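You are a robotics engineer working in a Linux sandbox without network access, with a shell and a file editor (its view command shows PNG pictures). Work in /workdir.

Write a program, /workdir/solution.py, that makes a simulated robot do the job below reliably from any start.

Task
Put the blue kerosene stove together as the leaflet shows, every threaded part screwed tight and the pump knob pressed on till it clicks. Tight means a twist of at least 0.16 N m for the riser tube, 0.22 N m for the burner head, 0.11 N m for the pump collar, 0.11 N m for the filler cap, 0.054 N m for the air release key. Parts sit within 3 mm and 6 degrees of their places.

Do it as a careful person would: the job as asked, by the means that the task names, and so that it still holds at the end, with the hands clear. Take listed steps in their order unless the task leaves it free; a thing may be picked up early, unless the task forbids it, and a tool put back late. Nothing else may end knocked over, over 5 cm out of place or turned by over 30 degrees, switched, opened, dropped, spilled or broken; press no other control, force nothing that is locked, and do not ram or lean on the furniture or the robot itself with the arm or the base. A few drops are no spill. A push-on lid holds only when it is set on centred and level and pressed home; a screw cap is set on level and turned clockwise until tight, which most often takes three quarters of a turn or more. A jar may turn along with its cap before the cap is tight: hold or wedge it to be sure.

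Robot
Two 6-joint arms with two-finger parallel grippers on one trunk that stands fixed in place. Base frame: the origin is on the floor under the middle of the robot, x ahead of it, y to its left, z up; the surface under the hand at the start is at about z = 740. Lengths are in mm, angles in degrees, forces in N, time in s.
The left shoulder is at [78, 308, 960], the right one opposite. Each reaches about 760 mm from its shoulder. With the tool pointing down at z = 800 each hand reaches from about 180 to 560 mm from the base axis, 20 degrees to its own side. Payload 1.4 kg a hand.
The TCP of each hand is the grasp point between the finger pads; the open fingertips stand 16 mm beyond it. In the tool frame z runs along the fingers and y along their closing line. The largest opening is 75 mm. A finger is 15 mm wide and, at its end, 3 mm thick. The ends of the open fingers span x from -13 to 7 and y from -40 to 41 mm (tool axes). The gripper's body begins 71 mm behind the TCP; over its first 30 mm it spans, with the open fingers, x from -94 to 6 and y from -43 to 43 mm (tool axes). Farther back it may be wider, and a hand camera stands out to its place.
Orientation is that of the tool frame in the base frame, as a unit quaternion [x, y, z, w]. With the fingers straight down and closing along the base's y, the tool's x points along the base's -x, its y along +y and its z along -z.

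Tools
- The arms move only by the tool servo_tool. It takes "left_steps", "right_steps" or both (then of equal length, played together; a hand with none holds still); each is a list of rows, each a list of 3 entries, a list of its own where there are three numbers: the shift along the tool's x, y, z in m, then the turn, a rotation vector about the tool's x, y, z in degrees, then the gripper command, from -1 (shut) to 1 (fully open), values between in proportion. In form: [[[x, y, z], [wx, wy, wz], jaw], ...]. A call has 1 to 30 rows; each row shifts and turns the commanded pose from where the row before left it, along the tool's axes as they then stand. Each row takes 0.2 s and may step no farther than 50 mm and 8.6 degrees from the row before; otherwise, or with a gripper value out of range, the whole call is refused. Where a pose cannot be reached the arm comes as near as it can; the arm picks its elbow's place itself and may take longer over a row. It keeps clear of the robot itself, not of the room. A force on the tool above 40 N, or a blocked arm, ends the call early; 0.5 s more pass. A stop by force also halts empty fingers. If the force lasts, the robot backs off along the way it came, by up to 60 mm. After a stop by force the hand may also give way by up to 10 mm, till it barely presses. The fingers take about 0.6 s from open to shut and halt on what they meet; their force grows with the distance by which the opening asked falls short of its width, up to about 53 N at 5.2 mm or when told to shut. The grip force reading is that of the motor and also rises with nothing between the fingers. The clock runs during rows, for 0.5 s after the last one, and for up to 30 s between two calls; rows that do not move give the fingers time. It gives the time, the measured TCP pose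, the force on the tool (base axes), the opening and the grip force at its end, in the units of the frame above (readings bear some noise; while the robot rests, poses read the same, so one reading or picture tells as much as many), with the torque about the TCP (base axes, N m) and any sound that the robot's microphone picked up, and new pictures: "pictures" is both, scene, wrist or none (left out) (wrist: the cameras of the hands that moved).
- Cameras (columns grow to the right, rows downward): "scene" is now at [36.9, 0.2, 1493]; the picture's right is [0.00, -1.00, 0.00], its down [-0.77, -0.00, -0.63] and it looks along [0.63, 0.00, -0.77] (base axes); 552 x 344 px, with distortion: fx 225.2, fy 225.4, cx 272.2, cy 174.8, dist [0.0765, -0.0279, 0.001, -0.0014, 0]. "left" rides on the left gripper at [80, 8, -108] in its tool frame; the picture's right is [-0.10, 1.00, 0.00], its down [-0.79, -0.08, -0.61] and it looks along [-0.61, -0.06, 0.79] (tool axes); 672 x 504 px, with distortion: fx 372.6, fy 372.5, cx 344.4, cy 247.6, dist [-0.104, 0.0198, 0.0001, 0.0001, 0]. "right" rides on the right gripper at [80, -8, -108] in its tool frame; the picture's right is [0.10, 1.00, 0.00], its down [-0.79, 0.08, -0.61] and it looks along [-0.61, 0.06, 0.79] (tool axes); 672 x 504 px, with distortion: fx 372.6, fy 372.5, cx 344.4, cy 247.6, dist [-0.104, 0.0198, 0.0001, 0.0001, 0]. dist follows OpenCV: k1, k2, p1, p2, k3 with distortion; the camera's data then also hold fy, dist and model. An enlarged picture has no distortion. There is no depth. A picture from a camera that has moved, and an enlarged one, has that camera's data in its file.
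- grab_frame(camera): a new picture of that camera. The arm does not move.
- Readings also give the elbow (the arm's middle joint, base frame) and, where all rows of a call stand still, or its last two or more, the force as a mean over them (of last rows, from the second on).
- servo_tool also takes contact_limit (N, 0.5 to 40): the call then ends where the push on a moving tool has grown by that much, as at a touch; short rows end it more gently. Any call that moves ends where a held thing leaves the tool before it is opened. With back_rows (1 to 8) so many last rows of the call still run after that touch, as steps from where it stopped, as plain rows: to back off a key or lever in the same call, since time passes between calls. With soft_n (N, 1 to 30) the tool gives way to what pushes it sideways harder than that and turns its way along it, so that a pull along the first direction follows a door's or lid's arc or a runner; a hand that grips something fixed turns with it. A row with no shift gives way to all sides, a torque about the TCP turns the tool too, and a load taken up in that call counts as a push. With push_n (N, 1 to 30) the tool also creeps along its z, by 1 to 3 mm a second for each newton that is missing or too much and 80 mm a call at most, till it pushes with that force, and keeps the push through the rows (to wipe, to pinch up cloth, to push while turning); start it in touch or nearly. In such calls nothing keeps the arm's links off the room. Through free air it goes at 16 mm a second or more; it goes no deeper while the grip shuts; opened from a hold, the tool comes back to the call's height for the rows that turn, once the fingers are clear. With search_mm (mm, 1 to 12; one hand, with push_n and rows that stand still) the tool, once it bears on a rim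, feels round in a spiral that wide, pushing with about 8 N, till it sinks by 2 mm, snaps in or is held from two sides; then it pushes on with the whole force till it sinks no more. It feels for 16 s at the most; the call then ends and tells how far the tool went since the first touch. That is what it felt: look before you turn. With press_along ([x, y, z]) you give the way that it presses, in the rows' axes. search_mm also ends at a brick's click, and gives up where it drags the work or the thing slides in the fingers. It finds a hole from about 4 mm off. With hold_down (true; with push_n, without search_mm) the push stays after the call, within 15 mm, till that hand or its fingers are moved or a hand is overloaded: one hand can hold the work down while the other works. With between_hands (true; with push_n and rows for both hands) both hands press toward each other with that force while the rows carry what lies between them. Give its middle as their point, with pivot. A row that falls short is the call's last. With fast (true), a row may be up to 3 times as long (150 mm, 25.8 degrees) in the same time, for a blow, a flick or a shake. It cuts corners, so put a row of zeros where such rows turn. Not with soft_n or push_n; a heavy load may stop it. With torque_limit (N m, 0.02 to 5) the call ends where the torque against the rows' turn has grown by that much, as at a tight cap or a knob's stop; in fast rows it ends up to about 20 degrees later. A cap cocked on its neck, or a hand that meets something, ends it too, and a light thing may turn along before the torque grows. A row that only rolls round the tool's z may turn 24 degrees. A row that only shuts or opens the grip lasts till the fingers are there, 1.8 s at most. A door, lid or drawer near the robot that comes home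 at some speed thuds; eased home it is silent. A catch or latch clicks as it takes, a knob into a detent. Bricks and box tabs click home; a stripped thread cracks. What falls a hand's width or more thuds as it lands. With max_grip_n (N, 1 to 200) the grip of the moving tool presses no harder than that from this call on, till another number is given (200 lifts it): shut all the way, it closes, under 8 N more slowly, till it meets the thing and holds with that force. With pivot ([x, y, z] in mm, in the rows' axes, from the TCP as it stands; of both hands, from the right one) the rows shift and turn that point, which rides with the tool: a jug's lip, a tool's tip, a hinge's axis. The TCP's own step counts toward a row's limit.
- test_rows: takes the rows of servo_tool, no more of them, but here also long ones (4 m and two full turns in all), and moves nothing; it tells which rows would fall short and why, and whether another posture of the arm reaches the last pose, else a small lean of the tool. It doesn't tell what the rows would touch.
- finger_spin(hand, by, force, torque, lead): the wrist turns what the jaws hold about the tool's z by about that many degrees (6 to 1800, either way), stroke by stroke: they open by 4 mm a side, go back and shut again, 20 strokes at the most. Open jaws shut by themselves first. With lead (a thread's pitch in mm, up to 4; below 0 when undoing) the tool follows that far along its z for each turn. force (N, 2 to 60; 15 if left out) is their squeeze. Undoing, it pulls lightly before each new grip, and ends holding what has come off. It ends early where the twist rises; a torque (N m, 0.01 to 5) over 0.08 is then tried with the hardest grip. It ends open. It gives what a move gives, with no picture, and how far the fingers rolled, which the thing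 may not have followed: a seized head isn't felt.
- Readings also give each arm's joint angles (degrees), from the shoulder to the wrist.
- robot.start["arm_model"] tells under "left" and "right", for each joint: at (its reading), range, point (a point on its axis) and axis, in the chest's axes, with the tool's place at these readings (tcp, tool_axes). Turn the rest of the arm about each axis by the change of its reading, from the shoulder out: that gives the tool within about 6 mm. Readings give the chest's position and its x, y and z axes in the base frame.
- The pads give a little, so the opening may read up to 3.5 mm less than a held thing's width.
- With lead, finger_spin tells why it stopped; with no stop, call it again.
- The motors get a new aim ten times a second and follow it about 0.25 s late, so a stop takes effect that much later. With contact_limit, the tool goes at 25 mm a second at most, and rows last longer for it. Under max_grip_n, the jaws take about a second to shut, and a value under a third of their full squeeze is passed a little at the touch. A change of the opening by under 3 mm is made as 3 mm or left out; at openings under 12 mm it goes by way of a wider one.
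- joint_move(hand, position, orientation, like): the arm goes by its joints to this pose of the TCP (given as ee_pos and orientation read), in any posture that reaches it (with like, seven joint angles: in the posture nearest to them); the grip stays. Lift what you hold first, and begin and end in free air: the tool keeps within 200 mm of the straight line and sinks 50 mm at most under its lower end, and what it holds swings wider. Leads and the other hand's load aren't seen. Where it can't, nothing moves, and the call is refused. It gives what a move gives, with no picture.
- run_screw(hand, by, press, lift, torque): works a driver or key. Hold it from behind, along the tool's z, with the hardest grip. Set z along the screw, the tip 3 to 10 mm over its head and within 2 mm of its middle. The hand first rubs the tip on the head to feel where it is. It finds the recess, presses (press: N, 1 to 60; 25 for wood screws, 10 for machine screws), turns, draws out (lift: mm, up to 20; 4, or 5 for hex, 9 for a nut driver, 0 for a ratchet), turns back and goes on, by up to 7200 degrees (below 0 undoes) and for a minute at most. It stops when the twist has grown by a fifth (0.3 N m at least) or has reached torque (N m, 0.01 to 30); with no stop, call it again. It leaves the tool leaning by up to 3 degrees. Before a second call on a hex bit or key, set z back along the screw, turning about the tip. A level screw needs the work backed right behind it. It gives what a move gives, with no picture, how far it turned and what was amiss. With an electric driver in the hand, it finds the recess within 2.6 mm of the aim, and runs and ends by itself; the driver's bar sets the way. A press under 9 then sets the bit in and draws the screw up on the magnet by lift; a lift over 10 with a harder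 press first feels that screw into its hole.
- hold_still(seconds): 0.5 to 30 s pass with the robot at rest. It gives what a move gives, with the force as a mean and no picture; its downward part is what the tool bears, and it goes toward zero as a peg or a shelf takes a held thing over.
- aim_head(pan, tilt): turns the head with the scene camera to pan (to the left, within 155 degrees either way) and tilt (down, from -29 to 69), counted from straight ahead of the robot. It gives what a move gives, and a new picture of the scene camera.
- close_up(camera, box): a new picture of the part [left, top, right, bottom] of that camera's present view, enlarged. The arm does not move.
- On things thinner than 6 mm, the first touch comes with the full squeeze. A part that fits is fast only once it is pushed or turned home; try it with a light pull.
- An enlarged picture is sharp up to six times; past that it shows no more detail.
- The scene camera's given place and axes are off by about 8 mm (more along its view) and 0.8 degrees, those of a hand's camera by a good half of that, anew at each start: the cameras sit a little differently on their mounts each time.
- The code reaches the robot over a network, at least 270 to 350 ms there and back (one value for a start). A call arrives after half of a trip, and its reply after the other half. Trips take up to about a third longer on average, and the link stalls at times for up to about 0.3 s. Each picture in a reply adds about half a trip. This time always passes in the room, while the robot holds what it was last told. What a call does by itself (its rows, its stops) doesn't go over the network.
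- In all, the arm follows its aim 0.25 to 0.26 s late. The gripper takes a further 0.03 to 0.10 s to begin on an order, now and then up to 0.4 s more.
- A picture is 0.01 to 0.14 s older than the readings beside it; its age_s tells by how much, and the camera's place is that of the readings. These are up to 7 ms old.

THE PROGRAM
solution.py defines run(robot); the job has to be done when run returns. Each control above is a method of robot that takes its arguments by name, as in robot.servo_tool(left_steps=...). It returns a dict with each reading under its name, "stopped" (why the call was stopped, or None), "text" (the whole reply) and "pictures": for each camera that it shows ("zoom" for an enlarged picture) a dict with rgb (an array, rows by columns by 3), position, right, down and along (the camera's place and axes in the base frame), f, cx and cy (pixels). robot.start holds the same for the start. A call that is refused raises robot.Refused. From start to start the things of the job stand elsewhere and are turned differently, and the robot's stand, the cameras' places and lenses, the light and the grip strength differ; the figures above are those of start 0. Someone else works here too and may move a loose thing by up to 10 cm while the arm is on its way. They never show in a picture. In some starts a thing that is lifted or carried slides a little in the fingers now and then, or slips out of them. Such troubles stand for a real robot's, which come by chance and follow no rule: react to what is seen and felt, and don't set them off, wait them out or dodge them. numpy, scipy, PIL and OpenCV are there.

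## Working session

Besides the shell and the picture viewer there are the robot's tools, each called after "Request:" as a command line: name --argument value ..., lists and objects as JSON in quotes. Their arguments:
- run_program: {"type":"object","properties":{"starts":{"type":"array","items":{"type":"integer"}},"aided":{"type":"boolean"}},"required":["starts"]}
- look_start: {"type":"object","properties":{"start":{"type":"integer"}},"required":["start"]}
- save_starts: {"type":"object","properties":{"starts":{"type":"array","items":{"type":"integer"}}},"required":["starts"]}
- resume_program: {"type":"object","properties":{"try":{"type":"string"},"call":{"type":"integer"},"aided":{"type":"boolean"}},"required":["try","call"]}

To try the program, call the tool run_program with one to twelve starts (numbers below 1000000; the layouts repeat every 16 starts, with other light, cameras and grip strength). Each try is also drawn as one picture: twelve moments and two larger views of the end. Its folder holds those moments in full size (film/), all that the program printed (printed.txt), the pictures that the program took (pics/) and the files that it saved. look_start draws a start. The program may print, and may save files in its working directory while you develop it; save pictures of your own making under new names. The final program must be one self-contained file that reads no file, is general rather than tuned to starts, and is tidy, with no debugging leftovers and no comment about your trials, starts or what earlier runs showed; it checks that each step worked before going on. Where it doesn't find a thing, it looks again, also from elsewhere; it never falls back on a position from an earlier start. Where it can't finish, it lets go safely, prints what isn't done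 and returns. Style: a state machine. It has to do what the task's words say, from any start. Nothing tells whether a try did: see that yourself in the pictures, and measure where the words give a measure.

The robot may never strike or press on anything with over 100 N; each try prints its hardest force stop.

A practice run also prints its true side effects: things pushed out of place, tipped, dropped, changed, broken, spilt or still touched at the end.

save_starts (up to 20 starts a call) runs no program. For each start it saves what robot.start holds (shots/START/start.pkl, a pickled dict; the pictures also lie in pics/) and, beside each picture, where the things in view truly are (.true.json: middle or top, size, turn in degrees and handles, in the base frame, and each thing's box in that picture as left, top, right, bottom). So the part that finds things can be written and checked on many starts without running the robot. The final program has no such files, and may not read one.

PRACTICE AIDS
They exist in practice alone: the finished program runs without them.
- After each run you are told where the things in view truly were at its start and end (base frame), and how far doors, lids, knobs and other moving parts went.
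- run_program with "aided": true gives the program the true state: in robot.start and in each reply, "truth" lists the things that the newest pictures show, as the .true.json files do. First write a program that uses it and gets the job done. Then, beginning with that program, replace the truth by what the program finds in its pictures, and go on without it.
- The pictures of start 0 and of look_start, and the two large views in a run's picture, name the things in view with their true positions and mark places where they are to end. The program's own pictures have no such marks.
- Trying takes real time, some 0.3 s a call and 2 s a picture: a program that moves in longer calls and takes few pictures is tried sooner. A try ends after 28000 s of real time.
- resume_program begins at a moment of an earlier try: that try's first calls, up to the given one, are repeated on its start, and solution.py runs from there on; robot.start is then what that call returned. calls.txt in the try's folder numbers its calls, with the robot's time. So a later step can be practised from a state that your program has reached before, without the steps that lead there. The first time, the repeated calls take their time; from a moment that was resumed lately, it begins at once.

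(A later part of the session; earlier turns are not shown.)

```bash
cd /workdir; cat src/l_job.py
```

```text
from k_fitting import *


# ---------------------------------------------------------------------------
# The job, as a state machine: each state does one step and returns the next state
# ---------------------------------------------------------------------------

SEATS = [Seat(RISER, pose(29.6 * UP), 9, 6, squeeze=22),
         Seat(CUP, pose(75.2 * UP), 11.7, 10),
         Seat(HEAD, pose(78 * UP), 9, 6, squeeze=15),
         Seat(INNER_CAP, pose(111.5 * UP), 12.3, 6),
         Seat(OUTER_CAP, pose(111.5 * UP), 6.8, 4, peg=True, clear=18),
         *(Seat(LEG, SOCKETS[index] @ pose(-33.8 * UP), 33.8, 9, peg=True, drop=22) for index in (0, 2, 1)),
         Seat(RING, pose(153.4 * UP), 10.5, 0),
         Seat(FILLER_CAP, pose(NECK - 12 * UP), 12, 5, squeeze=23),
         Seat(KEY, pose(NECK + 4.8 * UP), 7.2, 7, squeeze=14),
         Seat(PLUNGER, pose(BARREL - 62 * UP), 62, 8, peg=True, drop=25),
         Seat(COLLAR, pose(BARREL - 11 * UP), 11, 6, squeeze=23, clear=49),
         Seat(KNOB, pose(BARREL + 29 * UP), 9, 10)]
LOOKOUTS = [vec(x, y, TABLE) for y in (60, 260, 460) for x in (330, 580)]
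MOST_STATES, MOST_SETBACKS = 400, 6


class Job:
    def __init__(self, robot):
        self.robot, self.bench = robot, Bench(robot)
        self.left, self.right = self.hands = [Hand(robot, side, self.bench) for side in SIDES]
        self.seats = list(SEATS)
        self.stage = self.survey
        self.haul = self.grasp = self.fitting = None
        self.setbacks = self.hauls = 0
        self.laid_out = []

    def run(self):
        state = self.stage
        for _ in range(MOST_STATES):
            DEV.say('STATE', state.__name__)  # dev
            try:
                state = state()
            except (Trouble, self.robot.Refused, np.linalg.LinAlgError) as trouble:
                print(f'Setback: {trouble}')
                DEV.say('SETBACK', repr(trouble)[:200])  # dev
                self.setbacks += 1
                state = self.recover if self.setbacks <= MOST_SETBACKS else None
            if state is None:
                return

    @property
    def seat(self):
        return self.seats[0]

    @property
    def variation(self):
        """After a setback, a part is gripped a little higher or lower."""
        return pose((0, 2.5, 0, -2.5)[self.setbacks % 4] * UP)

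    def parts_for(self, seat):
        if seat.kind is LEG:
            return [leg for leg in self.bench.legs if leg.carrier is self.bench.rack]
        return [part for kind, part in self.bench.parts.items() if kind is seat.kind]

    def fitter_of(self, part):
        return self.left if part.kind is RING else self.right

    def use(self, hand):
        """Get the other hand out of this one's way."""
        for other in self.hands:
            if other is not hand:
                other.park()
        return hand

    def look_round(self, hand, views):
        """Look at the tank from several places; returns how often it showed."""
        point, count = apply(self.bench.tank.frame, TANK.middle), 0
        for view in views:
            if self.use(hand).visit(point, *view):
                view = hand.look()
                count += bool(self.bench.sight_tank([view]))
                if self.hauls:
                    self.bench.refresh(view)
        return count

    def relay(self, part, taker, keep_off=np.zeros((0, 4))):
        """Move a part to a place from where the taker can use it; False if there is no way to."""
        for _ in range(4):
            plan = relay_plan(self.hands, part, taker, keep_off)
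            if not plan:
                return False
            self.grasp = plan[0]
            self.use(self.grasp.hand)
            if sight_before_grasp(self.grasp):
                take(self.grasp, self.variation)
                put_down(*plan)
                return True
        raise Trouble(f'the {part.kind.name} does not stay in its place')

    def survey(self):
        """Find the things on the table with the head's camera."""
        for hand in self.hands:
            hand.jump(hand.parking)
        for aim in HEAD_AIMS:
            self.bench.survey(aim)
            if self.bench.rack and len(self.bench.loose) == len(LOOSE_KINDS):
                break
        if not self.bench.tank or not self.bench.rack:
            raise Trouble('the tank or the rack is not in sight')
        self.stage = self.calibrate
        return self.stage

    def calibrate(self):
        """Learn where each hand's fingers and camera truly are."""
        before = self.bench.tank.frame
        for hand in self.hands:
            for across in (300, 380, 220):
                self.use(hand).travel(pose((330, hand.sign * across, 985), tool_axes(0)), 50)
                if hand.find_fingers(hand.look()):
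                    break
            if not self.look_round(hand, ((330, 0), (300, -hand.sign * 50))):
                raise Trouble(f'the tank does not show to the {hand.side} hand')
        self.bench.realign(before)
        if self.use(self.left).visit(apply(self.bench.rack.frame, 40 * UP), 330):
            sight_rack(self.bench, self.left.look())
        self.stage = self.clear_way
        return self.stage

    def clear_way(self):
        """Plan the tank's way to where both hands can work on it, and take away what stands there."""
        plan = haul_plan(self.bench, *self.hands)
        if not plan:
            self.look_round(self.left, ((300, 40), (300, -40)))
            raise Trouble('there is no way to bring the tank within reach')
        self.haul, in_way = plan
        DEV.say('haul', self.haul.at(1)[:2, 3], self.haul.bow, [part.kind.name for part in in_way])  # dev
        for part in sorted(in_way, key=lambda part: norm(part.place - self.right.base)):
            if any(self.relay(part, taker, self.haul.swept) for taker in (self.fitter_of(part), self.left)):
                return self.clear_way
        return self.move_tank

    def move_tank(self):
        grip_tank(self.bench, self.haul)
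        self.hauls += 1
        drag_tank(self.bench, self.haul)
        release_tank(*self.hands)
        for hand in self.hands[::-1]:
            self.look_round(hand, ((270, -80), (250, 0, 0, 10), (270, 80)))
        DEV.say('tank', self.bench.tank.place, yaw_of(self.bench.tank.frame), DEV.truth('tank'), [self.can_work_at(seat) for seat in self.seats])  # dev
        if not all(map(self.can_work_at, self.seats)) and self.hauls < 4:
            return self.clear_way
        self.stage = self.lay_out
        return self.stage

    def can_work_at(self, seat):
        """Whether the tank stands so that a hand can reach this seat with its part."""
        if seat.kind in (LEG, PLUNGER):
            return any(grasp_for_seat(self.hands, part, seat) for part in self.parts_for(seat))
        part = Thing(seat.kind, np.eye(4))
        ways = (Grasp(self.fitter_of(part), part, *seat.kind.holds[0], pitch) for pitch in seat.pitches)
        return any(seatings(grasp.hand, part, seat, inverse(grasp.local), grasp.width) for grasp in ways)

    def lay_out(self):
        """While the stove is low, bring near the parts that no hand could take straight to their seats."""
        for seat in self.seats:
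            for part in self.parts_for(seat):
                if part.carrier is None and part.kind is not RING and part not in self.laid_out:
                    self.laid_out.append(part)
                    if not grasp_for_seat(self.hands, part, seat) and self.relay(part, self.right):
                        return self.lay_out
        self.stage = self.fetch
        return self.stage

    def fetch(self):
        """Pick up the next part."""
        if not self.seats:
            return None
        DEV.say('=====', self.seat.kind.name)  # dev
        parts = self.parts_for(self.seat)
        if not parts:
            return self.search
        grasp = next(filter(None, (grasp_for_seat(self.hands, part, self.seat) for part in parts)), None)
        if not grasp:
            if parts[0].carrier or not self.relay(parts[0], self.fitter_of(parts[0])):
                raise Trouble(f'the {self.seat.kind.name} is out of reach')
            return self.fetch
        self.grasp = grasp
        self.use(grasp.hand)
        if not sight_before_grasp(grasp):
            return self.fetch
        take(grasp, self.variation)
        return self.insert

    def insert(self):
        self.fitting = Fitting(self.grasp, self.seat)
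        self.fitting.insert()
        self.stage = self.check
        return self.screw if self.seat.threaded else self.release

    def screw(self):
        self.fitting.screw()
        return self.release

    def release(self):
        self.fitting.release()
        return self.check

    def check(self):
        """See that the part sits in its place. The plunger's bright rod does not show well; it was felt to the bottom."""
        hand, part, seat = self.fitting.hand, self.fitting.part, self.seat
        point, seen = apply(part.frame, part.kind.middle), None
        if seat.kind is PLUNGER:
            return self.tick_off
        for view in (None, (230, -50, 0, 15), (230, 50, 0, 15)):
            if view is None or hand.visit(point, *view):
                found = seen_on_stove(hand, part)
                seen = seen if found is None else found
                if found is not None and self.in_place(found):
                    break
        self.stage = self.fetch
        if seen is None:
            self.bench.forget(part)
            raise Trouble(f'the {part.kind.name} is not on the stove')
        if not self.in_place(seen) or seat.threaded and not self.fitting.tight:
            part.local = seen
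            return self.take_again
        return self.tick_off

    def tick_off(self):
        self.seats.pop(0)
        self.setbacks, self.stage = 0, self.fetch
        return self.stage

    def in_place(self, frame):
        miss = frame[:3, 3] - self.seat.local[:3, 3]
        return norm(miss[:2]) < 3 and miss[2] < (8 if self.seat.kind is LEG else 3) and lean_of(frame) < 6

    def take_again(self):
        """Grip a part that is on the stove but not home, to screw it on or to set it in anew."""
        hand, part, seat = self.fitting.hand, self.fitting.part, self.seat
        self.setbacks += 1
        self.grasp = grasp_for_seat([hand], part, seat, (self.grasp.pitch,))
        if not self.grasp or self.setbacks > MOST_SETBACKS:
            return None
        hand.travel(self.grasp.before(self.grasp.back), self.grasp.jaw)
        error = hand.locate_tank([hand.look()]) @ inverse(self.bench.tank.frame)
        engaged = error @ part.frame
        take(self.grasp, error, lift=not seat.threaded)
        if not seat.threaded:
            return self.insert
        self.fitting = Fitting(self.grasp, seat, engaged)
        self.stage = self.check
        return self.screw

    def search(self):
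        """Look for the part that is wanted next, with the head's camera and then with the hands'."""
        kind, bench = self.seat.kind, self.bench
        if kind in LOOSE_KINDS:
            for hand in self.hands:
                hand.park()
            for aim in HEAD_AIMS[:3]:
                if kind in bench.survey(aim):
                    return self.fetch
            for hand in self.hands if kind in (RING, FILLER_CAP) else self.hands[::-1]:
                for point in LOOKOUTS:
                    if self.use(hand).visit(point * (1, hand.sign, 1), 330):
                        bench.discover(hand.look(), kind)
                    if kind in bench.parts:
                        return self.fetch
        raise Trouble(f'the {kind.name} is nowhere in sight')

    def recover(self):
        """After a setback, get the hands into a known state and take up the stage again."""
        for hand in self.hands:
            part = hand.held
            if part and has_hold(hand, self.grasp.width):
                if self.stage == self.fetch and (part.kind not in LOOSE_KINDS or self.setbacks % 2):
                    return self.insert
                set_aside(self.grasp)
            elif part:
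                self.bench.forget(part)
            if hand.jaw == 0:
                hand.let_go(hand.width + 22)
                withdraw(hand)
            hand.send(hand.rows([hand.order]), max_grip_n=200)
        return self.stage

    def finish(self):
        """Leave the hands empty and clear of the work, and tell what is not done."""
        for hand in self.hands:
            try:
                if hand.held and has_hold(hand, self.grasp.width):
                    set_aside(self.grasp)
                if hand.jaw == 0:
                    hand.let_go(hand.width + 22)
                    withdraw(hand)
                hand.park()
            except (Trouble, self.robot.Refused) as trouble:
                print(f'The {hand.side} hand could not be parked: {trouble}')
        if self.seats:
            print('Not done: ' + ', '.join(seat.kind.name for seat in self.seats))
        else:
            print('The stove is put together.')


def run(robot):
    robot = DEV.begin(robot)  # dev
    job = Job(robot)
    DEV.hook('job', job)  # dev
    job.run()
    job.finish()
```

```bash
cd /workdir; cat src/k_fitting.py src/j_skills.py
```

```text
from j_skills import *


# ---------------------------------------------------------------------------
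# Fitting a held part to the stove
# ---------------------------------------------------------------------------

SEARCH_PATTERN = 1.3 * np.array([(0, 0), (0, 1), (0, -1), (0.9, 0.5), (-0.9, -0.5), (-0.9, 0.5), (0.9, -0.5),
                                 (0, 2), (0, -2), (1.7, 0), (-1.7, 0), (0, 0)])
SIGHT_BIAS = 1.1
RUN_UP = 2.5
LEAD_IN, THREAD_PITCH, THREAD_LENGTH = 4.0, 1.0, 3.5
USUAL_TURNS, MOST_TURNS = 1300, 2500
# Twists at the wrist (N m): the most that a free part and the arm's friction take, and what proves a part tight.
FREE_TWIST, SURE_TWIST = 0.5, 0.75
COLLAR_DEPTH = 12.0
ROLL_STIFFNESS = STIFFNESS[5] / 1000


class Fitting:
    """The work of one hand on one part at its seat; goal is where the part has to go, as last measured.

    A part is set down tipped and a little short of its mate, so that its low edge dips in; a shove then takes it
    to where that edge catches, and there it is stood upright.
    """

    def __init__(self, grasp, seat, engaged=None):
        self.hand, self.part, self.width, self.seat = grasp.hand, grasp.thing, grasp.width, seat
        self.bench, self.name = self.hand.bench, seat.kind.name
        self.grip = self.taken = self.part.local
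        goals = seatings(self.hand, self.part, seat, self.grip, self.width)
        if not goals:
            raise Trouble(f'the seat of the {self.name} is out of reach')
        self.goal = goals[len(goals) // 2 if seat.threaded else 0]
        step = seat.kind.period or 15
        span = min(15 * (len(goals) - 1), 210) // step * step
        first = -15 * (len(goals) // 2 - (len(goals) - 1 - span // 15) // 2)
        if engaged is not None:
            first += wrap(yaw_of(engaged) - yaw_of(self.goal))
            self.goal = flat_pose(engaged[:3, 3], yaw_of(engaged))
        self.sweep, self.lag, self.tight = (first, first + span), 0 * UP, False
        self.push = 1.5 if self.part.kind.height > 80 else 2.5
        self.choose_tip()

    def choose_tip(self):
        """Settle which edge of the part is the low one, and by how much it is tipped."""
        hand, seat = self.hand, self.seat
        inward = heading(hand.base - self.goal[:3, 3])
        if seat.kind is LEG:
            inward -= wrap(inward - yaw_of(self.goal) - 45, 90)
        posts, outline = self.bench.posts([self.part]), hand.outline(self.width)
        for self.tip, side in ((seat.tip, 0), (seat.tip, 180), (0.6 * seat.tip, 0), (0.6 * seat.tip, 180), (0, 0)):
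            self.low = toward(inward + side)
            tools = [self.tool(seat.entry + height, tip=self.tip) for height in (-4, 0, HOVER)]
            if all(hand.reaches(tool, 1) for tool in tools) and hand.gap(tools[1], outline, posts) > 4:
                break
        self.way = self.low if seat.peg else -self.low
        DEV.say('tip', self.tip, side, self.low, hand.joints_for(tools[1]), self.sweep)  # dev

    def tool(self, height, turned=0.0, aside=0 * UP, tip=0.0):
        """The tool's pose with the part at a height above its seat."""
        frame = shifted(self.goal @ flat_pose(height * UP, -turned), aside)
        return nudged(frame, np.r_[0, 0, 0, tip * np.cross(UP, self.low)]) @ inverse(self.grip)

    @property
    def foot(self):
        return apply(self.hand.frame, self.grip[:3, 3])

    @property
    def offset(self):
        """Where the part's foot is, counted from its seat."""
        return self.foot - self.goal[:3, 3]

    @property
    def astray(self):
        return norm(self.offset[:2]) > 6.5

    @property
    def angle(self):
        """How far the hand has turned clockwise from the goal."""
        middle = sum(self.sweep) / 2
        return middle + wrap(yaw_of(self.goal) - yaw_of(self.hand.frame @ self.grip) - middle)

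    @property
    def twist(self):
        return (self.hand.order - self.hand.joints)[5] * ROLL_STIFFNESS

    def note(self, word):  # dev
        DEV.say(word, self.offset, lean_of(self.hand.frame @ self.grip), self.hand.width, DEV.truth(self.name, self.seat.local[:2, 3]))  # dev

    def hover_pose(self, height, tip):
        """Pegs wait beside their holes, against whose darkness their ends would not show."""
        across = unit(np.cross(UP, self.tool(height)[:3, 0]))
        places = [self.tool(height + HOVER, aside=side * 20 * self.seat.peg * across, tip=tip) for side in (1, -1, 0)]
        outline, posts = self.hand.outline(self.width, self.part.kind, self.grip), self.bench.posts([self.part])
        return next((tool for tool in places if self.hand.reaches(tool) and self.hand.gap(tool, outline, posts) > 9),
                    places[-1])

    def rising(self, height):
        """The tool's pose straight above where it is, with the part no lower than height."""
        return shifted(self.hand.frame, max(height - self.offset[2], 0) * UP)

    def measure(self):
        """Find the part and the tank in the same pictures."""
        hand, tank = self.hand, self.bench.tank
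        check_hold(hand, self.width)
        wide, near = hand.look(), hand.look(self.part.place + 5 * UP, 1.8 if self.part.kind.reach > 45 else 2.2)
        if not hand.inspect([wide, near], self.taken):
            raise Trouble(f'the {self.name} does not show in the fingers')
        self.grip, yaw = self.part.local, yaw_of(self.goal) - yaw_of(tank.frame)
        seat = hand.locate_tank([wide, near]) @ flat_pose(self.seat.local[:3, 3], yaw)
        self.goal = shifted(seat, SIGHT_BIAS * unit((self.foot - apply(hand.frame @ inverse(wide.tool), wide.eye)) * (1, 1, 0)))
        self.note('measured')  # dev

    def lift_for(self, joints, height):
        """The shoulder's turn that lifts the part by height."""
        return math.degrees(height / -joint_twists(self.hand.base, joints, self.foot)[0][1, 2])

    def poise(self, height, aside, tip):
        """Aim the part from above, so that the shoulder alone can set it down; returns the joints for that."""
        hand, target = self.hand, self.goal[:3, 3] + aside + height * UP
        joints, lifted = hand.joints_for(self.tool(height, 0, aside, tip)), self.rising(height + 10)
        above = joints - SHOULDER_ONLY * self.lift_for(joints, 10)
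        hand.follow(hand.line(lifted, 6) + hand.line(hand.tool_for(above), 8, 3, lifted)[:-1] + [above])
        for tolerance in (0.12, 0.17, 0.22, 0.3):
            above = hand.fine_joints(self.grip[:3, 3], target)
            above[1] = above[1] - self.lift_for(above, 9) if self.offset[2] < height + 4.5 else hand.joints[1]
            hand.point_wrist(above)
            joints = hand.fine_joints(self.grip[:3, 3], target)
            DEV.say('  wrist', (joints - hand.joints)[3:5], self.offset[2] - height)  # dev
            if norm((joints - hand.joints) * WRIST_ONLY) < tolerance and self.offset[2] > height + 2:
                break
        return joints

    def shove(self):
        """Urge the part along its way, harder and harder; False if it slides on instead of catching."""
        hand, start = self.hand, self.offset
        rest = hand.order - hand.way * hand.friction * WRIST_ONLY
        for force in self.push * vec(0.4, 0.8, 1.25, 1.8, 2.3, 2.8):
            hand.urge(rest, force * self.way, 0.2 * self.push * np.cross(UP, self.way))
            moved = self.offset - start
            DEV.say('  shove', force, moved @ self.way, moved @ np.cross(UP, self.way), moved[2], DEV.truth(self.name, self.seat.local[:2, 3]))  # dev
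            if moved @ self.way > RUN_UP + 8:
                return False
            if moved[2] < -2.2 or force > 1.5 * self.push and moved @ self.way > 2.2:
                break
        return True

    def lower(self, height, force):
        self.hand.press(self.hand.line(self.tool(height), 3.5, 2), force)
        self.note(f' lower {height:.0f} {force}')  # dev

    def try_entry(self, height, aside, tip):
        """One try at getting the part into its mate; True if it has gone in."""
        self.hand.land(self.poise(height, aside - RUN_UP * bool(tip) * self.way, tip), self.push)
        self.note(' landed')  # dev
        landed = self.offset[2]
        if landed > height - (5.5 if tip else 2.5) and not (tip and self.shove()):
            return False
        if self.seat.threaded and height == self.seat.entry:
            depth, inside = LEAD_IN + 2, max(landed - 2.2, height - 3.3)
        else:
            depth, inside = min(height, 10), height - 0.55 * min(height, 10)
        self.lower(height - depth, self.push)
        DEV.hook('verdict', self, self.offset[2] < inside and not self.astray)  # dev
        return self.offset[2] < inside and not self.astray and (self.seat.kind is not KNOB or self.press_home())

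    def enter(self, height, tip):
        """Find the way in at the height where the part meets its mate."""
        for count, (along, across) in enumerate(SEARCH_PATTERN):
            if count % 4 == 3:
                self.hand.go(self.rising(height + 12), step=6)
                self.hand.go(self.hover_pose(height + 12 * (height > self.seat.entry), tip), step=10)
                self.measure()
            check_hold(self.hand, self.width)
            DEV.say('try', count)  # dev
            if self.try_entry(height, along * self.way + across * np.cross(UP, self.way), tip):
                self.goal = shifted(self.goal, self.offset * (1, 1, 0))
                return
        self.hand.go(self.rising(self.seat.clear + HOVER), step=8)
        raise Trouble(f'the {self.name} does not go in')

    def sink(self, end, force):
        """Lower the part along its mate; stops where it no longer follows."""
        start = self.offset[2]
        for height in np.linspace(start, end, int(max(start - end, 0) / 14) + 2)[1:]:
            self.lower(height, force)
            if self.offset[2] > height + 3:
                self.hand.stir(0.5 * self.push)
                self.note(' stirred')  # dev
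            if self.offset[2] > height + 6:
                break

    def slide_down(self, end, enough, force):
        self.sink(end, force)
        if self.offset[2] > enough or self.astray:
            self.hand.go(self.rising(self.seat.clear + HOVER), step=8)
            raise Trouble(f'the {self.name} does not slide down')

    def insert(self):
        """Bring the part from the air into its mate: to its seat, or to the start of its thread."""
        seat = self.seat
        self.hand.travel(self.hover_pose(seat.clear, self.tip))
        self.measure()
        DEV.hook('trials', self)  # dev
        if seat.kind is COLLAR:
            self.enter(seat.clear - COLLAR_DEPTH, self.tip)
            self.slide_down(seat.entry + 12, seat.entry + 18, 0)
            self.measure()
        self.enter(seat.entry, self.tip)
        if not seat.threaded and seat.kind is not KNOB:
            self.slide_down(0, seat.drop, 1.5)

    def press_home(self):
        """Press down, harder and harder, till the part snaps in."""
        hand = self.hand
        joints, rest, hand.sounds = hand.joints, hand.order, ''
        for force in range(6, 43, 6):
            going = hand.send(hand.rows([rest + hand.load_for(joints, (less - force) * UP) for less in (4.5, 3, 1.5, 0)]))
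            self.note(f' press {force:.0f} {hand.reply[hand.side + "_wrist_force"]}')  # dev
            snapped = 'snap' in hand.sounds or 'click' in hand.sounds
            if DEV.option('press_on', self, False) and going: continue  # dev
            if snapped or not going or norm(self.offset[:2]) > 7 + 0.2 * force:
                break
        hand.send(hand.rows(np.linspace(hand.order, hand.joints + hand.sag, 6)[1:]))
        self.note(' eased')  # dev
        return snapped

    def arc(self, height, start, end, lag=0 * UP):
        angles = np.linspace(start, end, int(abs(end - start) / 21) + 2)
        return [self.hand.joints_for(self.tool(height, angle) @ pose(-lag)) for angle in angles]

    def regrip_rows(self, height):
        """Rows that open the hand, take it back to the start of its sweep, allowing for its lag, and shut it."""
        hand = self.hand
        back = hand.orders(self.arc(height, self.angle, self.sweep[0], self.lag)[1:])
        rows = hand.rows([hand.joints + hand.sag]) + hand.rows([hand.order], min(2 * self.part.kind.radius + 16, OPEN))
        return rows + hand.rows(back + back[-1:], fast=True) + hand.rows([hand.order], 0)

    def stroke(self, height):
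        """Turn the part on, from a new grip if the sweep is used up; returns by how much, and whether it went freely.

        The key is turned by less at a time, for the fingers would undo it if they slid past its corners.
        """
        hand, again = self.hand, self.angle > self.sweep[1] - 20
        start, rows = (self.sweep[0], self.regrip_rows(height)) if again else (self.angle, [])
        end = min(self.sweep[1], start + (62 if self.seat.kind is KEY else 360))
        forth = self.arc(height, start, end)
        orders = [order + hand.load_for(order, -UP) for order in hand.orders(forth[1:], forth[0])]
        going = hand.send(rows + hand.rows(orders + orders[-1:], fast=True), fast=True, max_grip_n=self.seat.squeeze)
        if hand.width < max(self.width - 4.5, 2):
            raise Trouble(f'the fingers have lost the {self.name}')
        free = going and self.twist < FREE_TWIST and hand.width < self.width + 1.2
        if free and again:
            miss = twist_between(np.eye(4), inverse(self.tool(height, end)) @ hand.frame)[:3]
            self.lag = np.clip(self.lag + 0.6 * miss * (1, 0, 1), -4, 4)
        return end - start, free

    def stands_twist(self, height):
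        """Whether the part, gripped hard, stands a twist well above the one that makes it tight."""
        hand, chances = self.hand, 6 if self.part.kind.period else 2
        hand.send(self.regrip_rows(height), fast=True, max_grip_n=200)
        for _ in range(10):
            going = hand.send(hand.rows(hand.orders([hand.joints_for(self.tool(height, self.angle + 5.7))] * 2)))
            self.note(f' twist {self.twist:.2f} at {self.angle:.1f}')  # dev
            chances -= self.twist < FREE_TWIST
            if not going or self.twist > SURE_TWIST:
                return True
            if not chances:
                break
        return False

    def screw(self):
        """Turn the part down its thread, stroke by stroke, till it is tight."""
        top, turned = self.offset[2], 0.0
        self.hand_over()
        while not self.tight:
            if turned > MOST_TURNS:
                raise Trouble(f'the {self.name} does not get tight')
            height = top - min(turned / 360 * THREAD_PITCH, THREAD_LENGTH)
            angle, free = self.stroke(height)
            turned += max(angle, 20)
            self.note(f' stroke {turned:.0f} h {height:.1f} tw {self.twist:.2f} free {free:d} lag {self.lag.round(1)}')  # dev
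            if self.seat.kind is KEY:
                self.tight = self.hand.width > self.width + 1.2
            elif not free or turned > USUAL_TURNS:
                self.tight = self.stands_twist(height)

    def hand_over(self):
        """From now on the part counts as a piece of the stove."""
        if self.part.carrier is self.hand:
            yaw = yaw_of(self.hand.frame @ self.grip) - yaw_of(self.bench.tank.frame)
            self.part.local, self.part.carrier = flat_pose(self.seat.local[:3, 3], yaw), self.bench.tank

    def release(self):
        hand, part = self.hand, self.part
        DEV.hook('wreck', self)  # dev
        self.hand_over()
        if self.seat.threaded:
            part.local = flat_pose(part.local[:3, 3], yaw_of(hand.frame @ self.grip) - yaw_of(self.bench.tank.frame))
        hand.let_go(max(self.width, 2 * part.kind.radius * bool(self.seat.threaded)) + 14)
        withdraw(hand, 45)
        hand.send(hand.rows([hand.order] * 2, OPEN), max_grip_n=200)


def seen_on_stove(hand, part):
    """The part's pose in the tank's frame as the hand's camera shows it, or None."""
    bench, kind = hand.bench, part.kind
    wide, near = hand.look(), hand.look(apply(part.frame, kind.middle), 1.5 if kind.reach > 45 else 2.2)
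    tank = bench.sight_tank([wide, near])
    if not tank:
        return None
    drift = tank.frame @ inverse(bench.tank.frame)
    others = wide.gripper + [(shapes, drift @ frame) for shapes, frame in bench.bodies([part])]
    fits = []
    yaws = {RISER: (20, -20), KEY: (30, -30, 60, -60, 90)}.get(kind, ())
    lean = 0.7 if kind is LEG else 2
    for height, yaw in [(0, 0)] + [(0, yaw) for yaw in yaws] + [(8, 0)]:
        guess = tank.frame @ part.local @ flat_pose(height * UP, yaw)
        fits.append(fit_body([wide, near], kind.shapes, guess, [1, 1, 3, lean, lean, 12], 6, TABLE, others))
        DEV.say('SITS', kind.name, twist_between(part.local, inverse(tank.frame) @ fits[-1].frame), fits[-1].support, fits[-1].count, DEV.truth(kind.name, part.local[:2, 3]))  # dev
        if fits[-1].support > 0.75:
            break
    fit = max(fits, key=lambda fit: fit.support + 0.1 * (fit is fits[0]))
    return inverse(tank.frame) @ fit.frame if fit.support > 0.55 else None
from i_plans import *


# ---------------------------------------------------------------------------
# Taking, putting down and hauling
# ---------------------------------------------------------------------------

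def sight_rack(bench, view):
    return bench.sight(bench.rack, [view], 6) or bench.find_rack([view], bench.rack.place) and bench.sight(bench.rack, [view])


def sight_before_grasp(grasp):
    """Go before the part and look at it; False if it has moved so far that the grasp must be chosen anew."""
    hand, part, planned = grasp.hand, grasp.thing, grasp.tool
    bench = hand.bench
    hand.travel(grasp.before(grasp.back), grasp.jaw)
    view = hand.look()
    if part.carrier is bench.rack:
        found = sight_rack(bench, view)
    else:
        found = part in bench.refresh(view, part) and bench.sight(part, [view])
    if not found:
        if part.carrier is None:
            bench.forget(part)
        raise Trouble(f'the {part.kind.name} is not where it was')
    change = twist_between(planned, grasp.tool)
    DEV.say('before', hand.side, part.kind.name, grasp.pitch, hand.joints[5], change)  # dev
    return norm(change[:3]) < 20 and norm(change[3:]) < 15 and hand.reaches(grasp.tool)


def has_hold(hand, width):
    return max(width - 4.5, 2) < hand.width < width + 2.5


def check_hold(hand, width):
    if not has_hold(hand, width):
        raise Trouble(f'the fingers stand at {hand.width} mm instead of {width}')


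def take(grasp, error=np.eye(4), lift=True):
    """Close in on a part and grip it; error carries the grasp from where it is believed to where it is tried."""
    hand, part, goal = grasp.hand, grasp.thing, error @ grasp.tool
    rise = grasp.lifted[:3, 3] - grasp.tool[:3, 3]
    hand.follow(hand.line(goal @ pose((14 - grasp.back) * UP), 8))
    hand.place_at(goal, PINCH, 2.0, 10)
    hand.shut()
    DEV.say('shut', hand.width, hand.miss(goal, PINCH), DEV.truth(part.kind.name, apply(inverse(hand.bench.tank.frame), part.place)[:2]))  # dev
    check_hold(hand, grasp.width)
    slip = twist_between(pose(PINCH), inverse(hand.frame) @ goal @ pose(PINCH)) * vec(1, 0, 1, 0, 1, 0)
    part.local, part.carrier = nudged(inverse(grasp.local), slip, PINCH), hand
    if lift:
        hand.go(shifted(hand.frame, rise), step=12)
        check_hold(hand, grasp.width)


def withdraw(hand, distance=50.0):
    """Back away from what stands between the open fingers."""
    ways = (shifted(hand.frame, distance * UP), hand.frame @ pose(-distance * UP))
    hand.go(next((tool for tool in ways if hand.reaches(tool)), ways[-1]), step=14)


def put_down(grasp, spot):
    hand, part = grasp.hand, grasp.thing
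    hand.travel(shifted(spot, 35 * UP) @ inverse(part.local))
    check_hold(hand, grasp.width)
    hand.press(hand.line(shifted(spot, 8 * UP) @ inverse(part.local), 12)
               + hand.line(shifted(spot, -2 * UP) @ inverse(part.local), 4, start=shifted(spot, 8 * UP) @ inverse(part.local)), 1.0)
    part.set(standing([*part.place[:2], yaw_of(part.frame)]))
    hand.let_go(grasp.width + 20)
    withdraw(hand, grasp.back - 5)
    DEV.say('put', part.kind.name, part.place, DEV.truth(part.kind.name))  # dev


def set_aside(grasp):
    """Put a held part down wherever there is room."""
    hand, part = grasp.hand, grasp.thing
    for spot in free_spots(hand.bench, part, hand, np.zeros((0, 4)))[:60:3]:
        goal = landing(hand, part, spot, part.local, grasp.width)
        if goal is not None:
            return put_down(grasp, goal)
    raise Trouble(f'there is no room for the {part.kind.name}')


def play_together(orders_of, jaw=None):
    counts = np.max([hand.row_counts(orders) for hand, orders in orders_of.items()], 0)
    return play_rows({hand: hand.rows(orders, jaw, counts) for hand, orders in orders_of.items()})


def grip_tank(bench, haul):
    list(haul.grips)[1].park()
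    for hand, local in haul.grips.items():
        hand.travel(bench.tank.frame @ local @ pose(-45 * UP), 45)
        tank = hand.locate_tank([hand.look()])
        if norm(bench.tank.place - haul.at(0)[:3, 3]) > 15:
            raise Trouble('the tank is not where it was')
        hand.place_at(tank @ local, PINCH, 2.5, 12)
    play_together({hand: [hand.order] * 2 for hand in haul.grips}, 0)
    DEV.say('tank grips', [hand.width for hand in haul.grips])  # dev
    for hand, width in zip(haul.grips, (16.7, 22)):
        check_hold(hand, width)


def drag_tank(bench, haul):
    """Slide the tank along its way with both hands, each pulling as hard as it must to keep up.

    The right hand, high up on the drum, lifts as it pulls, so that the tank does not tip.
    """
    grips = {hand: inverse(haul.at(0)) @ hand.frame for hand in haul.grips}
    forces = {hand: vec(0, 0, 1 if hand.sign > 0 else 5) for hand in grips}

    def tool(hand, part):
        return shifted(haul.tool(hand, grips[hand], part), 2 * UP)
    done = 0.0
    for step in range(24):
        misses = {hand: hand.miss(tool(hand, done), PINCH) for hand in grips}
        worst = max(norm(miss) for miss in misses.values())
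        if min(hand.width for hand in grips) < 8 or done == 1 and (worst < 8 or step > 16):
            break
        ahead = min(1, done + np.clip(60 - 2 * worst, 0, min(48, 12 + 12 * step)) / haul.length)
        orders = {}
        for hand, force in forces.items():
            force += 0.7 * hand.force_for(misses[hand])
            force[:2] *= min(1, (8 if hand.sign > 0 else 12) / (norm(force[:2]) + 1e-9))
            force[2] = np.clip(force[2], -2 if hand.sign > 0 else 0.8 * norm(force[:2]), 14)
            path = [hand.joints_for(tool(hand, part)) for part in np.linspace(done, ahead, 5)[1:]]
            orders[hand] = [joints + hand.sag + hand.load_for(joints, force) for joints in path]
        going = play_together(orders)
        DEV.say('drag', float(ahead), list(forces.values()), list(misses.values()), DEV.truth('tank'))  # dev
        if not going:
            break
        done = ahead
    play_together({hand: np.linspace(hand.order, hand.joints_for(shifted(hand.frame, -2 * UP)) + hand.sag, 5)[1:]
                   for hand in grips})
    held = [hand.frame @ inverse(haul.tool(hand, grip, done)) @ haul.at(done) for hand, grip in grips.items() if hand.width > 8]
    bench.tank.loosen(10, 4, held[0] if held else None)


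def release_tank(left, right):
    play_together({hand: [hand.joints + hand.sag] * 3 for hand in (left, right)}, 50)
    withdraw(left, 60)
    left.park()
    withdraw(right, 60)
```

```bash
cd /workdir; cat src/i_plans.py src/h_hand.py
```

```text
from h_hand import *


# ---------------------------------------------------------------------------
# Choosing grasps, free spots and the tank's way
# ---------------------------------------------------------------------------

PITCHES = (0, 10, 20, 28, 35, 42, 48)
HOVER = 18.0


class Grasp:
    """A way to hold a thing: local is the tool's pose in the thing's frame."""

    def __init__(self, hand, thing, hold, width, pitch):
        self.hand, self.thing, self.width, self.pitch = hand, thing, width, pitch
        self.local = hold @ pose(rotation=tool_axes(0, pitch)) @ pose(-PINCH)
        self.jaw = min(width + 26, OPEN)
        self.back = max(50.0, thing.kind.height - hold[2, 3] + 32)

    @property
    def tool(self):
        return self.thing.frame @ self.local

    def before(self, distance):
        return self.tool @ pose(-distance * UP)

    @property
    def lifted(self):
        return shifted(self.tool, 42 * UP) if self.thing.carrier else self.before(self.back)


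def grasps(hand, thing, pitches=PITCHES, without=None):
    """The ways in which the hand can take the thing from where it stands, the most natural first."""
    posts, found = hand.bench.posts([thing, without]), []
    for hold, width in thing.kind.holds:
        for pitch in pitches:
            grasp = Grasp(hand, thing, hold, width, pitch)
            stops = (grasp.tool, grasp.before(grasp.back / 2), grasp.before(grasp.back), grasp.lifted)
            if all(hand.reaches(tool, 1) for tool in stops):
                gap = min(hand.gap(tool, hand.outline(grasp.jaw), posts) for tool in stops)
                if gap > 3:
                    roll = hand.joints_for(grasp.tool)[5]
                    found.append((abs(pitch) + 0.15 * abs(roll) + 3 * max(14 - gap, 0), grasp))
    return [grasp for _, grasp in sorted(found, key=lambda pair: pair[0])]


class Seat:
    """A part's place in the tank's frame.

    The part meets its mate entry above there and is free of everything at clear; from drop it falls home by itself.
    It goes in best when tipped by tip. A peg goes into its mate, other parts go over theirs.
    A threaded part is turned with a squeeze at which the fingers slip once it is tight.
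    """

    def __init__(self, kind, local, entry, tip, peg=False, squeeze=0.0, clear=0.0, drop=4.5):
        self.kind, self.local, self.entry, self.tip, self.peg = kind, local, entry, tip, peg
        self.squeeze, self.threaded, self.clear, self.drop = squeeze, squeeze > 0, max(clear, entry), drop
        self.yaws = (0,) if kind is LEG else range(0, 360, 90 if kind is RING else 15)
        self.pitches = (0,) if self.threaded else PITCHES if kind in (LEG, RING, PLUNGER) else PITCHES[:2]


def placings(hand, frame, yaws, grip, width, heights, without):
    """Poses of a held part at frame, turned by one of yaws, that the hand can bring it to from heights above."""
    posts, outline, found = hand.bench.posts(without), hand.outline(width + 10), []
    for yaw in yaws:
        goal = frame @ flat_pose((0, 0, 0), yaw)
        tools = [shifted(goal, height * UP) @ inverse(grip) for height in heights]
        if all(hand.reaches(tool, 1) for tool in tools):
            gap = hand.gap(tools[0], outline, posts)
            if gap > -1:
                found.append((goal, hand.joints_for(tools[0])[5], gap))
    return found


def stroke_range(options):
    """Of the placings of a threaded part, the longest run of neighbouring rolls."""
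    runs = []
    for option in sorted((option for option in options if option[2] > 4), key=lambda option: option[1]):
        if not runs or option[1] - runs[-1][-1][1] > 24:
            runs.append([])
        runs[-1].append(option)
    return max(runs, key=len, default=[])


def seatings(hand, part, seat, grip, width):
    """Poses in which the hand can bring a part to its seat, the best first."""
    frame = hand.bench.tank.frame @ seat.local
    options = placings(hand, frame, seat.yaws, grip, width, (0 if seat.threaded else 4, seat.entry - 3), [part])
    across = np.cross(UP, toward(heading(hand.base - frame[:3, 3])))

    def hovers(goal):
        tools = [nudged(goal, np.r_[0, 0, seat.clear + HOVER, tip * across]) @ inverse(grip) for tip in (0, seat.tip)]
        return any(hand.reaches(tool, 1) for tool in tools)
    if seat.threaded:
        run = [goal for goal, _, _ in stroke_range(options)]
        return run if len(run) > max(part.kind.period, 75) / 15 and hovers(run[len(run) // 2]) else []
    options.sort(key=lambda option: 0.1 * abs(option[1]) - min(option[2], 12))
    return [goal for goal, _, _ in options if hovers(goal)]


def grasp_for_seat(hands, part, seat, pitches=None):
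    """A grasp in which a hand can take the part straight to its seat, or None."""
    for hand in sorted(hands, key=lambda hand: norm(part.place - hand.base)):
        useless = set()
        for grasp in grasps(hand, part, pitches or seat.pitches):
            sort = (grasp.pitch, round(yaw_of(grasp.local)) if part.kind is LEG else 0)
            if sort not in useless and seatings(hand, part, seat, inverse(grasp.local), grasp.width):
                return grasp
            useless.add(sort)


def free_spots(bench, part, taker, keep_off):
    """Places on the table where the taker could pick the part up from straight above, the best first."""
    posts = np.vstack([bench.posts([part]), keep_off])
    found = []
    for x in range(245, 520, 15):
        for y in range(-555, 600, 15):
            spot = vec(x, y, TABLE)
            if 250 < norm((spot - taker.base)[:2]) < 455 and x - part.kind.radius > 225:
                gap = gap_between(np.r_[spot, part.kind.radius][None], posts)
                if gap > 30:
                    found.append((0.1 * norm(spot - part.place) - min(gap, 75), spot))
    return [spot for _, spot in sorted(found, key=lambda pair: pair[0])]


def landing(hand, part, spot, grip, width):
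    """The pose in which the hand best sets a part down at a spot, or None."""
    options = placings(hand, pose(spot), range(0, 360, 20), grip, width + 10, (0, 40), [part])
    return min((option for option in options if option[2] > 8), key=lambda option: abs(option[1]), default=[None])[0]


def relay_plan(hands, part, taker, keep_off):
    """A grasp and a pose on the table that bring the part within the taker's easy reach, or None."""
    spots = free_spots(taker.bench, part, taker, keep_off)
    for hand in sorted(hands, key=lambda hand: norm(part.place - hand.base)):
        for pitch in PITCHES:
            within = [spot for spot in spots if 240 + 3 * pitch < norm((spot - hand.base)[:2]) < 465 + 4.2 * pitch]
            for grasp in grasps(hand, part, (pitch,))[:2] if within else ():
                for spot in within[:24:3]:
                    goal = landing(hand, part, spot, inverse(grasp.local), grasp.width)
                    if goal is not None and grasps(taker, Thing(part.kind, goal), (0,), part):
                        return grasp, goal


WORK_PLACES = [(324, 46, -90), (324, 34, -90), (328, 22, -92), (326, 40, -100), (335, 10, -100)]
BASE_POSTS = TANK.posts[:4]


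class Haul:
    """A way for the tank to a work place, bowed to the side by bow."""

    def __init__(self, start, place, bow):
        self.start, self.bow = start @ pose(TANK.middle), bow
        self.twist = twist_between(self.start, standing(place) @ pose(TANK.middle))
        self.length = norm(self.twist[:3]) + abs(bow) + 2 * abs(self.twist[5])
        self.frames = [self.at(part) for part in np.linspace(0, 1, 9)]
        self.swept = np.vstack([np.c_[apply(frame, BASE_POSTS[:, :3]), BASE_POSTS[:, 3]] for frame in self.frames])
        self.grips, self.righting = {}, {}

    def at(self, part):
        aside = vec(0, self.bow * math.sin(math.pi * part), 0)
        return shifted(nudged(self.start, self.twist * part), aside) @ pose(-TANK.middle)

    def gap_to(self, thing):
        return gap_between(np.c_[self.swept[:, :2], np.full(len(self.swept), TABLE), self.swept[:, 3]], thing.posts)

    def choose_grip(self, hand, holds, pitches, posts, righting):
        """The most upright grip that the hand can keep all the way; righting, it ends upright."""
        outline = hand.outline(45)
        for pitch in pitches:
            for hold in holds:
                local = hold @ pose(rotation=tool_axes(0, pitch)) @ pose(-PINCH)
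                self.grips[hand], self.righting[hand] = local, pitch * righting
                tools = [self.tool(hand, local, part) for part in np.linspace(0, 1, 9)]
                tools.append(tools[0] @ pose(-45 * UP))
                if all(hand.reaches(tool, 2) and hand.gap(tool, outline, posts) > 16 for tool in tools):
                    return True
        return False

    def tool(self, hand, grip, part):
        return self.at(part) @ grip @ nudged(np.eye(4), vec(0, 0, 0, 0, part * self.righting[hand], 0), PINCH)


def haul_plan(bench, left, right):
    """The way that disturbs the least, with the loose parts that stand in it, or None."""
    rack = [thing for thing in bench.things if bench.rack in (thing, thing.carrier)]
    posts = np.vstack([TRUNK] + [thing.posts for thing in rack])
    options = []
    for rank, place in enumerate(WORK_PLACES):
        for bow in (0, 18, 36, -18, -36, -70, -105):
            haul = Haul(bench.tank.frame, place, bow)
            room = haul.gap_to(bench.rack)
            in_way = [part for part in bench.loose if haul.gap_to(part) < 20]
            if room > 12:
                options.append((30 * len(in_way) + 8 * rank + 0.1 * abs(bow) + 3 * max(32 - room, 0), haul, in_way))
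    natural = heading(apply(bench.tank.frame, BARREL) - right.base) - yaw_of(bench.tank.frame)
    barrel = [flat_pose(BARREL - 7 * UP, natural + yaw) for yaw in (0, -15, 15)]
    socket = [SOCKETS[1] @ flat_pose(-12 * UP, 270)]
    for _, haul, in_way in sorted(options, key=lambda option: option[0]):
        if (haul.choose_grip(left, socket, (0, 15, 25, 35, 45, 55), posts, True)
                and haul.choose_grip(right, barrel, (35, 45, 55), posts, False)):
            return haul, in_way
from g_bench import *


# ---------------------------------------------------------------------------
# An arm with its gripper and camera
# ---------------------------------------------------------------------------

ARM_ERRORS = {'offsets': ([0] * 6, [1, 1, 1, 2.5, 2.5, 2.5]),
              'backlash': ([0.19, 0.02, 0.02, 0.1, 0.15, 0.08], [0.05] * 6),
              'droop': ([0] * 6, [0.01, 0.5, 0.5, 0.5, 0.5, 0.5]),
              'tool': ([0] * 6, [4, 4, 4, 1.5, 1.5, 1.5]),
              'base': ([0] * 6, [4, 4, 3, 0.4, 0.4, 0.7])}
CLEAR_SIGHT = unit(vec(-0.3, -0.02, 1))
OPEN = 75.0
PINCH = vec(-1, 0, 8)


class Hand(Drive):
    """Poses here are where the tool truly is, as far as the belief tells."""

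    def __init__(self, robot, side, bench):
        self.bench, self.belief = bench, bench.belief
        super().__init__(robot, side)
        self.unknowns = self.belief.add(*(np.ravel(column) for column in zip(*ARM_ERRORS.values())))
        self.lens = View(robot.start['pictures'][side])
        self.mount = inverse(read_pose(robot.start, side)) @ self.lens.told
        self.fingers = np.eye(4)
        self.parking = joints_for(self.base, pose((250, self.sign * 470, 985), tool_axes(self.sign * 40, 10)))

    @property
    def held(self):
        return next((thing for thing in self.bench.things if thing.carrier is self), None)

    def model(self, joints, play):
        """The pose of the camera's bracket at this posture, as a function of the unknowns."""
        middle = apply(tool_at(self.base, joints), vec(-44, 0, -100))
        levers = joint_twists(self.base, joints, middle)[0][:, 2] / 300

        def bracket(values):
            offsets, backlash, droop, slant, footing = values[self.unknowns].reshape(5, 6)
            frame = tool_at(self.base, joints + offsets - backlash * play + droop * levers)
            return nudged(frame @ nudged(np.eye(4), slant), footing, self.base)
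        return bracket

    def tool_for(self, joints, play=0):
        return self.model(joints, play)(self.belief.values) @ self.fingers

    @property
    def frame(self):
        return self.tool_for(self.joints, self.play)

    def joints_for(self, tool, play=0):
        """The joint readings at which the tool truly has this pose, or comes nearest to it."""
        joints = joints_for(self.base, tool, stretch=True)
        for _ in range(3):
            wanted = tool_at(self.base, joints) @ inverse(self.tool_for(joints, play)) @ tool
            joints = joints_for(self.base, wanted, stretch=True)
        return joints

    def reaches(self, tool, slack=0.0):
        return (joint_slack(joints_for(self.base, tool, stretch=True)) > -12
                and joint_slack(self.joints_for(tool)) > slack)

    def outline(self, width, kind=None, grip=None):
        """Points (x, y, z, radius) of the gripper and of what it holds, in the tool's frame."""
        points = hull_points(round(width))
        points = np.c_[points, np.zeros(len(points))]
        if kind:
            points = np.vstack([points, np.c_[apply(grip, kind.posts[:, :3]), kind.posts[:, 3]]])
        return points

    def gap(self, tool, outline, posts):
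        """The least distance to the posts and the table; fingertips and held parts may come down to the table."""
        points = np.c_[apply(tool, outline[:, :3]), outline[:, 3]]
        allowance = np.where((outline[:, 2] > -20) | (outline[:, 3] > 0), 15, 0)
        return min(gap_between(points, posts), (points[:, 2] + allowance).min() - TABLE)

    def line(self, goal, step=20.0, turning=6.0, start=None):
        start = self.frame if start is None else start
        twist = twist_between(start, goal)
        count = int(max(norm(twist[:3]) / step, norm(twist[3:]) / turning)) + 1
        return [self.joints_for(nudged(start, twist * part)) for part in np.arange(1, count + 1) / count]

    def raised(self, joints, height):
        """Joints with the tool lifted to height, tipped outward as far as the reach makes that necessary."""
        tool = tool_at(self.base, joints)
        tool[2, 3] = max(height, tool[2, 3])
        for tip in range(0, 50, 4):
            lifted = joints_for(self.base, nudged(tool, np.r_[0, 0, 0, tip * toward(joints[0] - 90)]))
            if joint_slack(lifted) > -1:
                return lifted
        return joints - vec(0, 12, 0, 0, 0, 0)

    def route(self, start, end, width):
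        """A path of joints that keeps clear of the things on the table."""
        held = self.held
        outline = self.outline(self.width, held.kind, held.local) if held else self.outline(width)
        posts = self.bench.posts([held])
        ends = [self.tool_for(joints) for joints in (start, end)]
        gaps = [self.gap(tool, outline, posts) for tool in ends]
        best, widest = None, -1e9
        for lift in (None, 0, 30, 60, 100, 150, 210):
            stops = [start, end]
            if lift is not None:
                height = max(tool[2, 3] for tool in ends) + lift
                stops[1:1] = [self.raised(joints, height) for joints in stops]
            path = [joints for pair in zip(stops, stops[1:]) for joints in self.between(*pair)]
            least = 1e9
            for joints in path:
                tool = self.tool_for(joints)
                wanted = min([28] + [gap + 0.25 * norm(tool[:3, 3] - near[:3, 3]) for gap, near in zip(gaps, ends)])
                least = min(least, self.gap(tool, outline, posts) - wanted + 1)
            if least > widest:
                best, widest = path, least
            if least >= 0:
                break
        DEV.say('tight route', round(widest)) if widest < 0 else None  # dev
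        return best

    def between(self, start, end):
        """Joints on the way from start to end, a row apart."""
        tools = [tool_at(self.base, joints) for joints in np.linspace(start, end, 5)]
        steps = [twist_between(*pair) for pair in zip(tools, tools[1:])]
        count = 4 * max(max(norm(step[:3]) / 48, norm(step[3:]) / 13) for step in steps)
        return list(np.linspace(start, end, int(count + 0.97) + 1)[1:])

    def travel(self, goal, jaw=None):
        """Go to a pose, or to joints, through free air."""
        end = self.joints_for(goal) if goal.ndim == 2 else goal
        path = self.route(self.joints, end, max(self.jaw, jaw or 0))
        self.follow(path + [end], jaw, fast=True)

    def go(self, goal, jaw=None, step=20.0):
        self.follow(self.line(goal, step), jaw)

    def park(self):
        if abs(self.joints - self.parking).max() > 8:
            self.travel(self.parking)

    def exact_joints(self, goal):
        """Joints for a pose near by, allowing for the play that the move there takes up."""
        change = self.joints_for(goal, self.play) - self.joints
        return self.joints_for(goal, np.clip(self.play + change / 0.15, -1, 1))

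    def fine_joints(self, point, target):
        """Joints that bring a point of the tool to target by the shoulder and the wrist alone."""
        used = SHOULDER_ONLY + WRIST_ONLY > 0
        joints, play = self.joints.copy(), np.where(used, 1.0, self.play)
        for _ in range(3):
            shifts = joint_twists(self.base, joints, apply(tool_at(self.base, joints), point))[0]
            joints[used] += np.degrees(np.linalg.solve(shifts[used].T, target - apply(self.tool_for(joints, play), point)))
        return joints

    def miss(self, goal, point):
        """How far a point that rides with the tool is from where the goal would have it."""
        return apply(goal, point) - apply(self.frame, point)

    def place_at(self, goal, point, tolerance, step=8.0):
        """Go straight to a pose near by, and correct till a point of the tool is within tolerance sideways."""
        self.follow(self.line(goal, step)[:-1] + [self.exact_joints(goal)])
        misses = [self.miss(goal, point)]  # dev
        for _ in range(4):
            miss = self.miss(goal, point)
            if norm(miss * (1, 1, 0.5)) < tolerance:
                break
            self.creep(self.exact_joints(goal))
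            misses.append(self.miss(goal, point))  # dev
        DEV.say('place_at', misses)  # dev

    def shut(self, **options):
        self.send(self.rows([self.order] * 2, 0), **options)

    def let_go(self, jaw):
        """Open, with the motors' push taken off first."""
        self.send(self.rows([self.joints + self.sag]) + self.rows([self.order] * 2, min(jaw, OPEN)))

    def seeing(self, point, distance, pitch, roll, lean=0.0):
        """A tool pose from which point shows clear of the fingers."""
        axes = tool_axes(heading(point - self.base), pitch) @ turn([lean, 0, 0]) @ turn([0, 0, roll])
        return pose(point - axes @ (self.mount[:3, 3] + distance * CLEAR_SIGHT), axes)

    def visit(self, point, distance, roll=0.0, lean=0.0, pitch=0):
        """Go where the camera shows point, as upright as the reach allows; False if there is no such place."""
        outline, posts = self.outline(OPEN), self.bench.posts()
        for pitch in range(pitch, 56, 5):
            tool = self.seeing(point, distance, pitch, roll, lean)
            if self.reaches(tool, 2) and self.gap(tool, outline, posts) > 35:
                self.travel(tool, OPEN)
                return True
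        return False

    def look(self, at=None, magnify=1.0):
        bracket = self.model(self.joints, self.play)
        self.lens.frame = bracket(self.belief.values) @ self.mount
        if at is None:
            view = View(self.robot.grab_frame(camera=self.side)['pictures'][self.side])
        else:
            view = zoomed(self.robot, self.side, self.lens, at, magnify)
        view.place, view.unknowns = lambda values: bracket(values) @ self.mount, self.unknowns
        view.frame, view.tool = self.lens.frame, self.frame
        view.gripper = [(gripper_shapes(self.width), view.tool)]
        DEV.view(view, self.bench, self)  # dev
        return view

    def find_fingers(self, view):
        """Measure where the fingers stand before the camera."""
        others = [(gripper_shapes(self.width)[4:], view.tool)] + self.bench.bodies()
        fit = fit_body([view], finger_shapes(self.width), view.tool, [5, 5, 5, 0.01, 0.01, 0.01], 12, TABLE, others)
        DEV.say(self.side, 'fingers', (inverse(view.tool) @ fit.frame)[:3, 3], round(fit.support, 2))  # dev
        if fit.support > 0.6:
            self.fingers = self.fingers @ inverse(view.tool) @ fit.frame
            view.gripper = [(gripper_shapes(self.width), fit.frame)]
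        return fit.support > 0.6

    def inspect(self, views, expected):
        """Measure how the held part lies in the fingers; if not about as expected, it may have slid."""
        part, view = self.held, views[0]
        axes = block_diag(view.tool[:3, :3], view.tool[:3, :3])
        others = view.gripper + self.bench.bodies([part])
        narrow, wide = ((2, 0.7, 2, 0.6, 0.8, 1.5), 6), ((5, 1, 5, 1, 7, 2), 14)
        fits = []
        for slide, (spread, reach) in ((0, narrow), (0, wide), (4, narrow), (-4, narrow), (8, narrow), (-8, narrow)):
            fits.append(fit_body(views, part.kind.shapes, view.tool @ shifted(expected, (slide, 0, 0)),
                                 axes @ np.diag(np.square(spread)) @ axes.T, reach, TABLE, others, apply(view.tool, PINCH)))
            DEV.say('in hand', twist_between(expected, inverse(view.tool) @ fits[-1].frame), round(fits[-1].support, 2), fits[-1].count)  # dev
            if fits[0].support > 0.7 or fits[-1].support > 0.9:
                break
        best = max(fits, key=lambda fit: fit.support + 0.2 * (fit is fits[0]))
        if best.support > 0.45:
            part.local = inverse(view.tool) @ best.frame
        return best.support > 0.45

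    def locate_tank(self, views):
        """The tank's pose as these views show it, which near by is truer than the belief's."""
        fit = self.bench.sight_tank(views)
        if not fit:
            raise Trouble('the tank is not in sight')
        return self.frame @ inverse(views[0].tool) @ fit.frame
```

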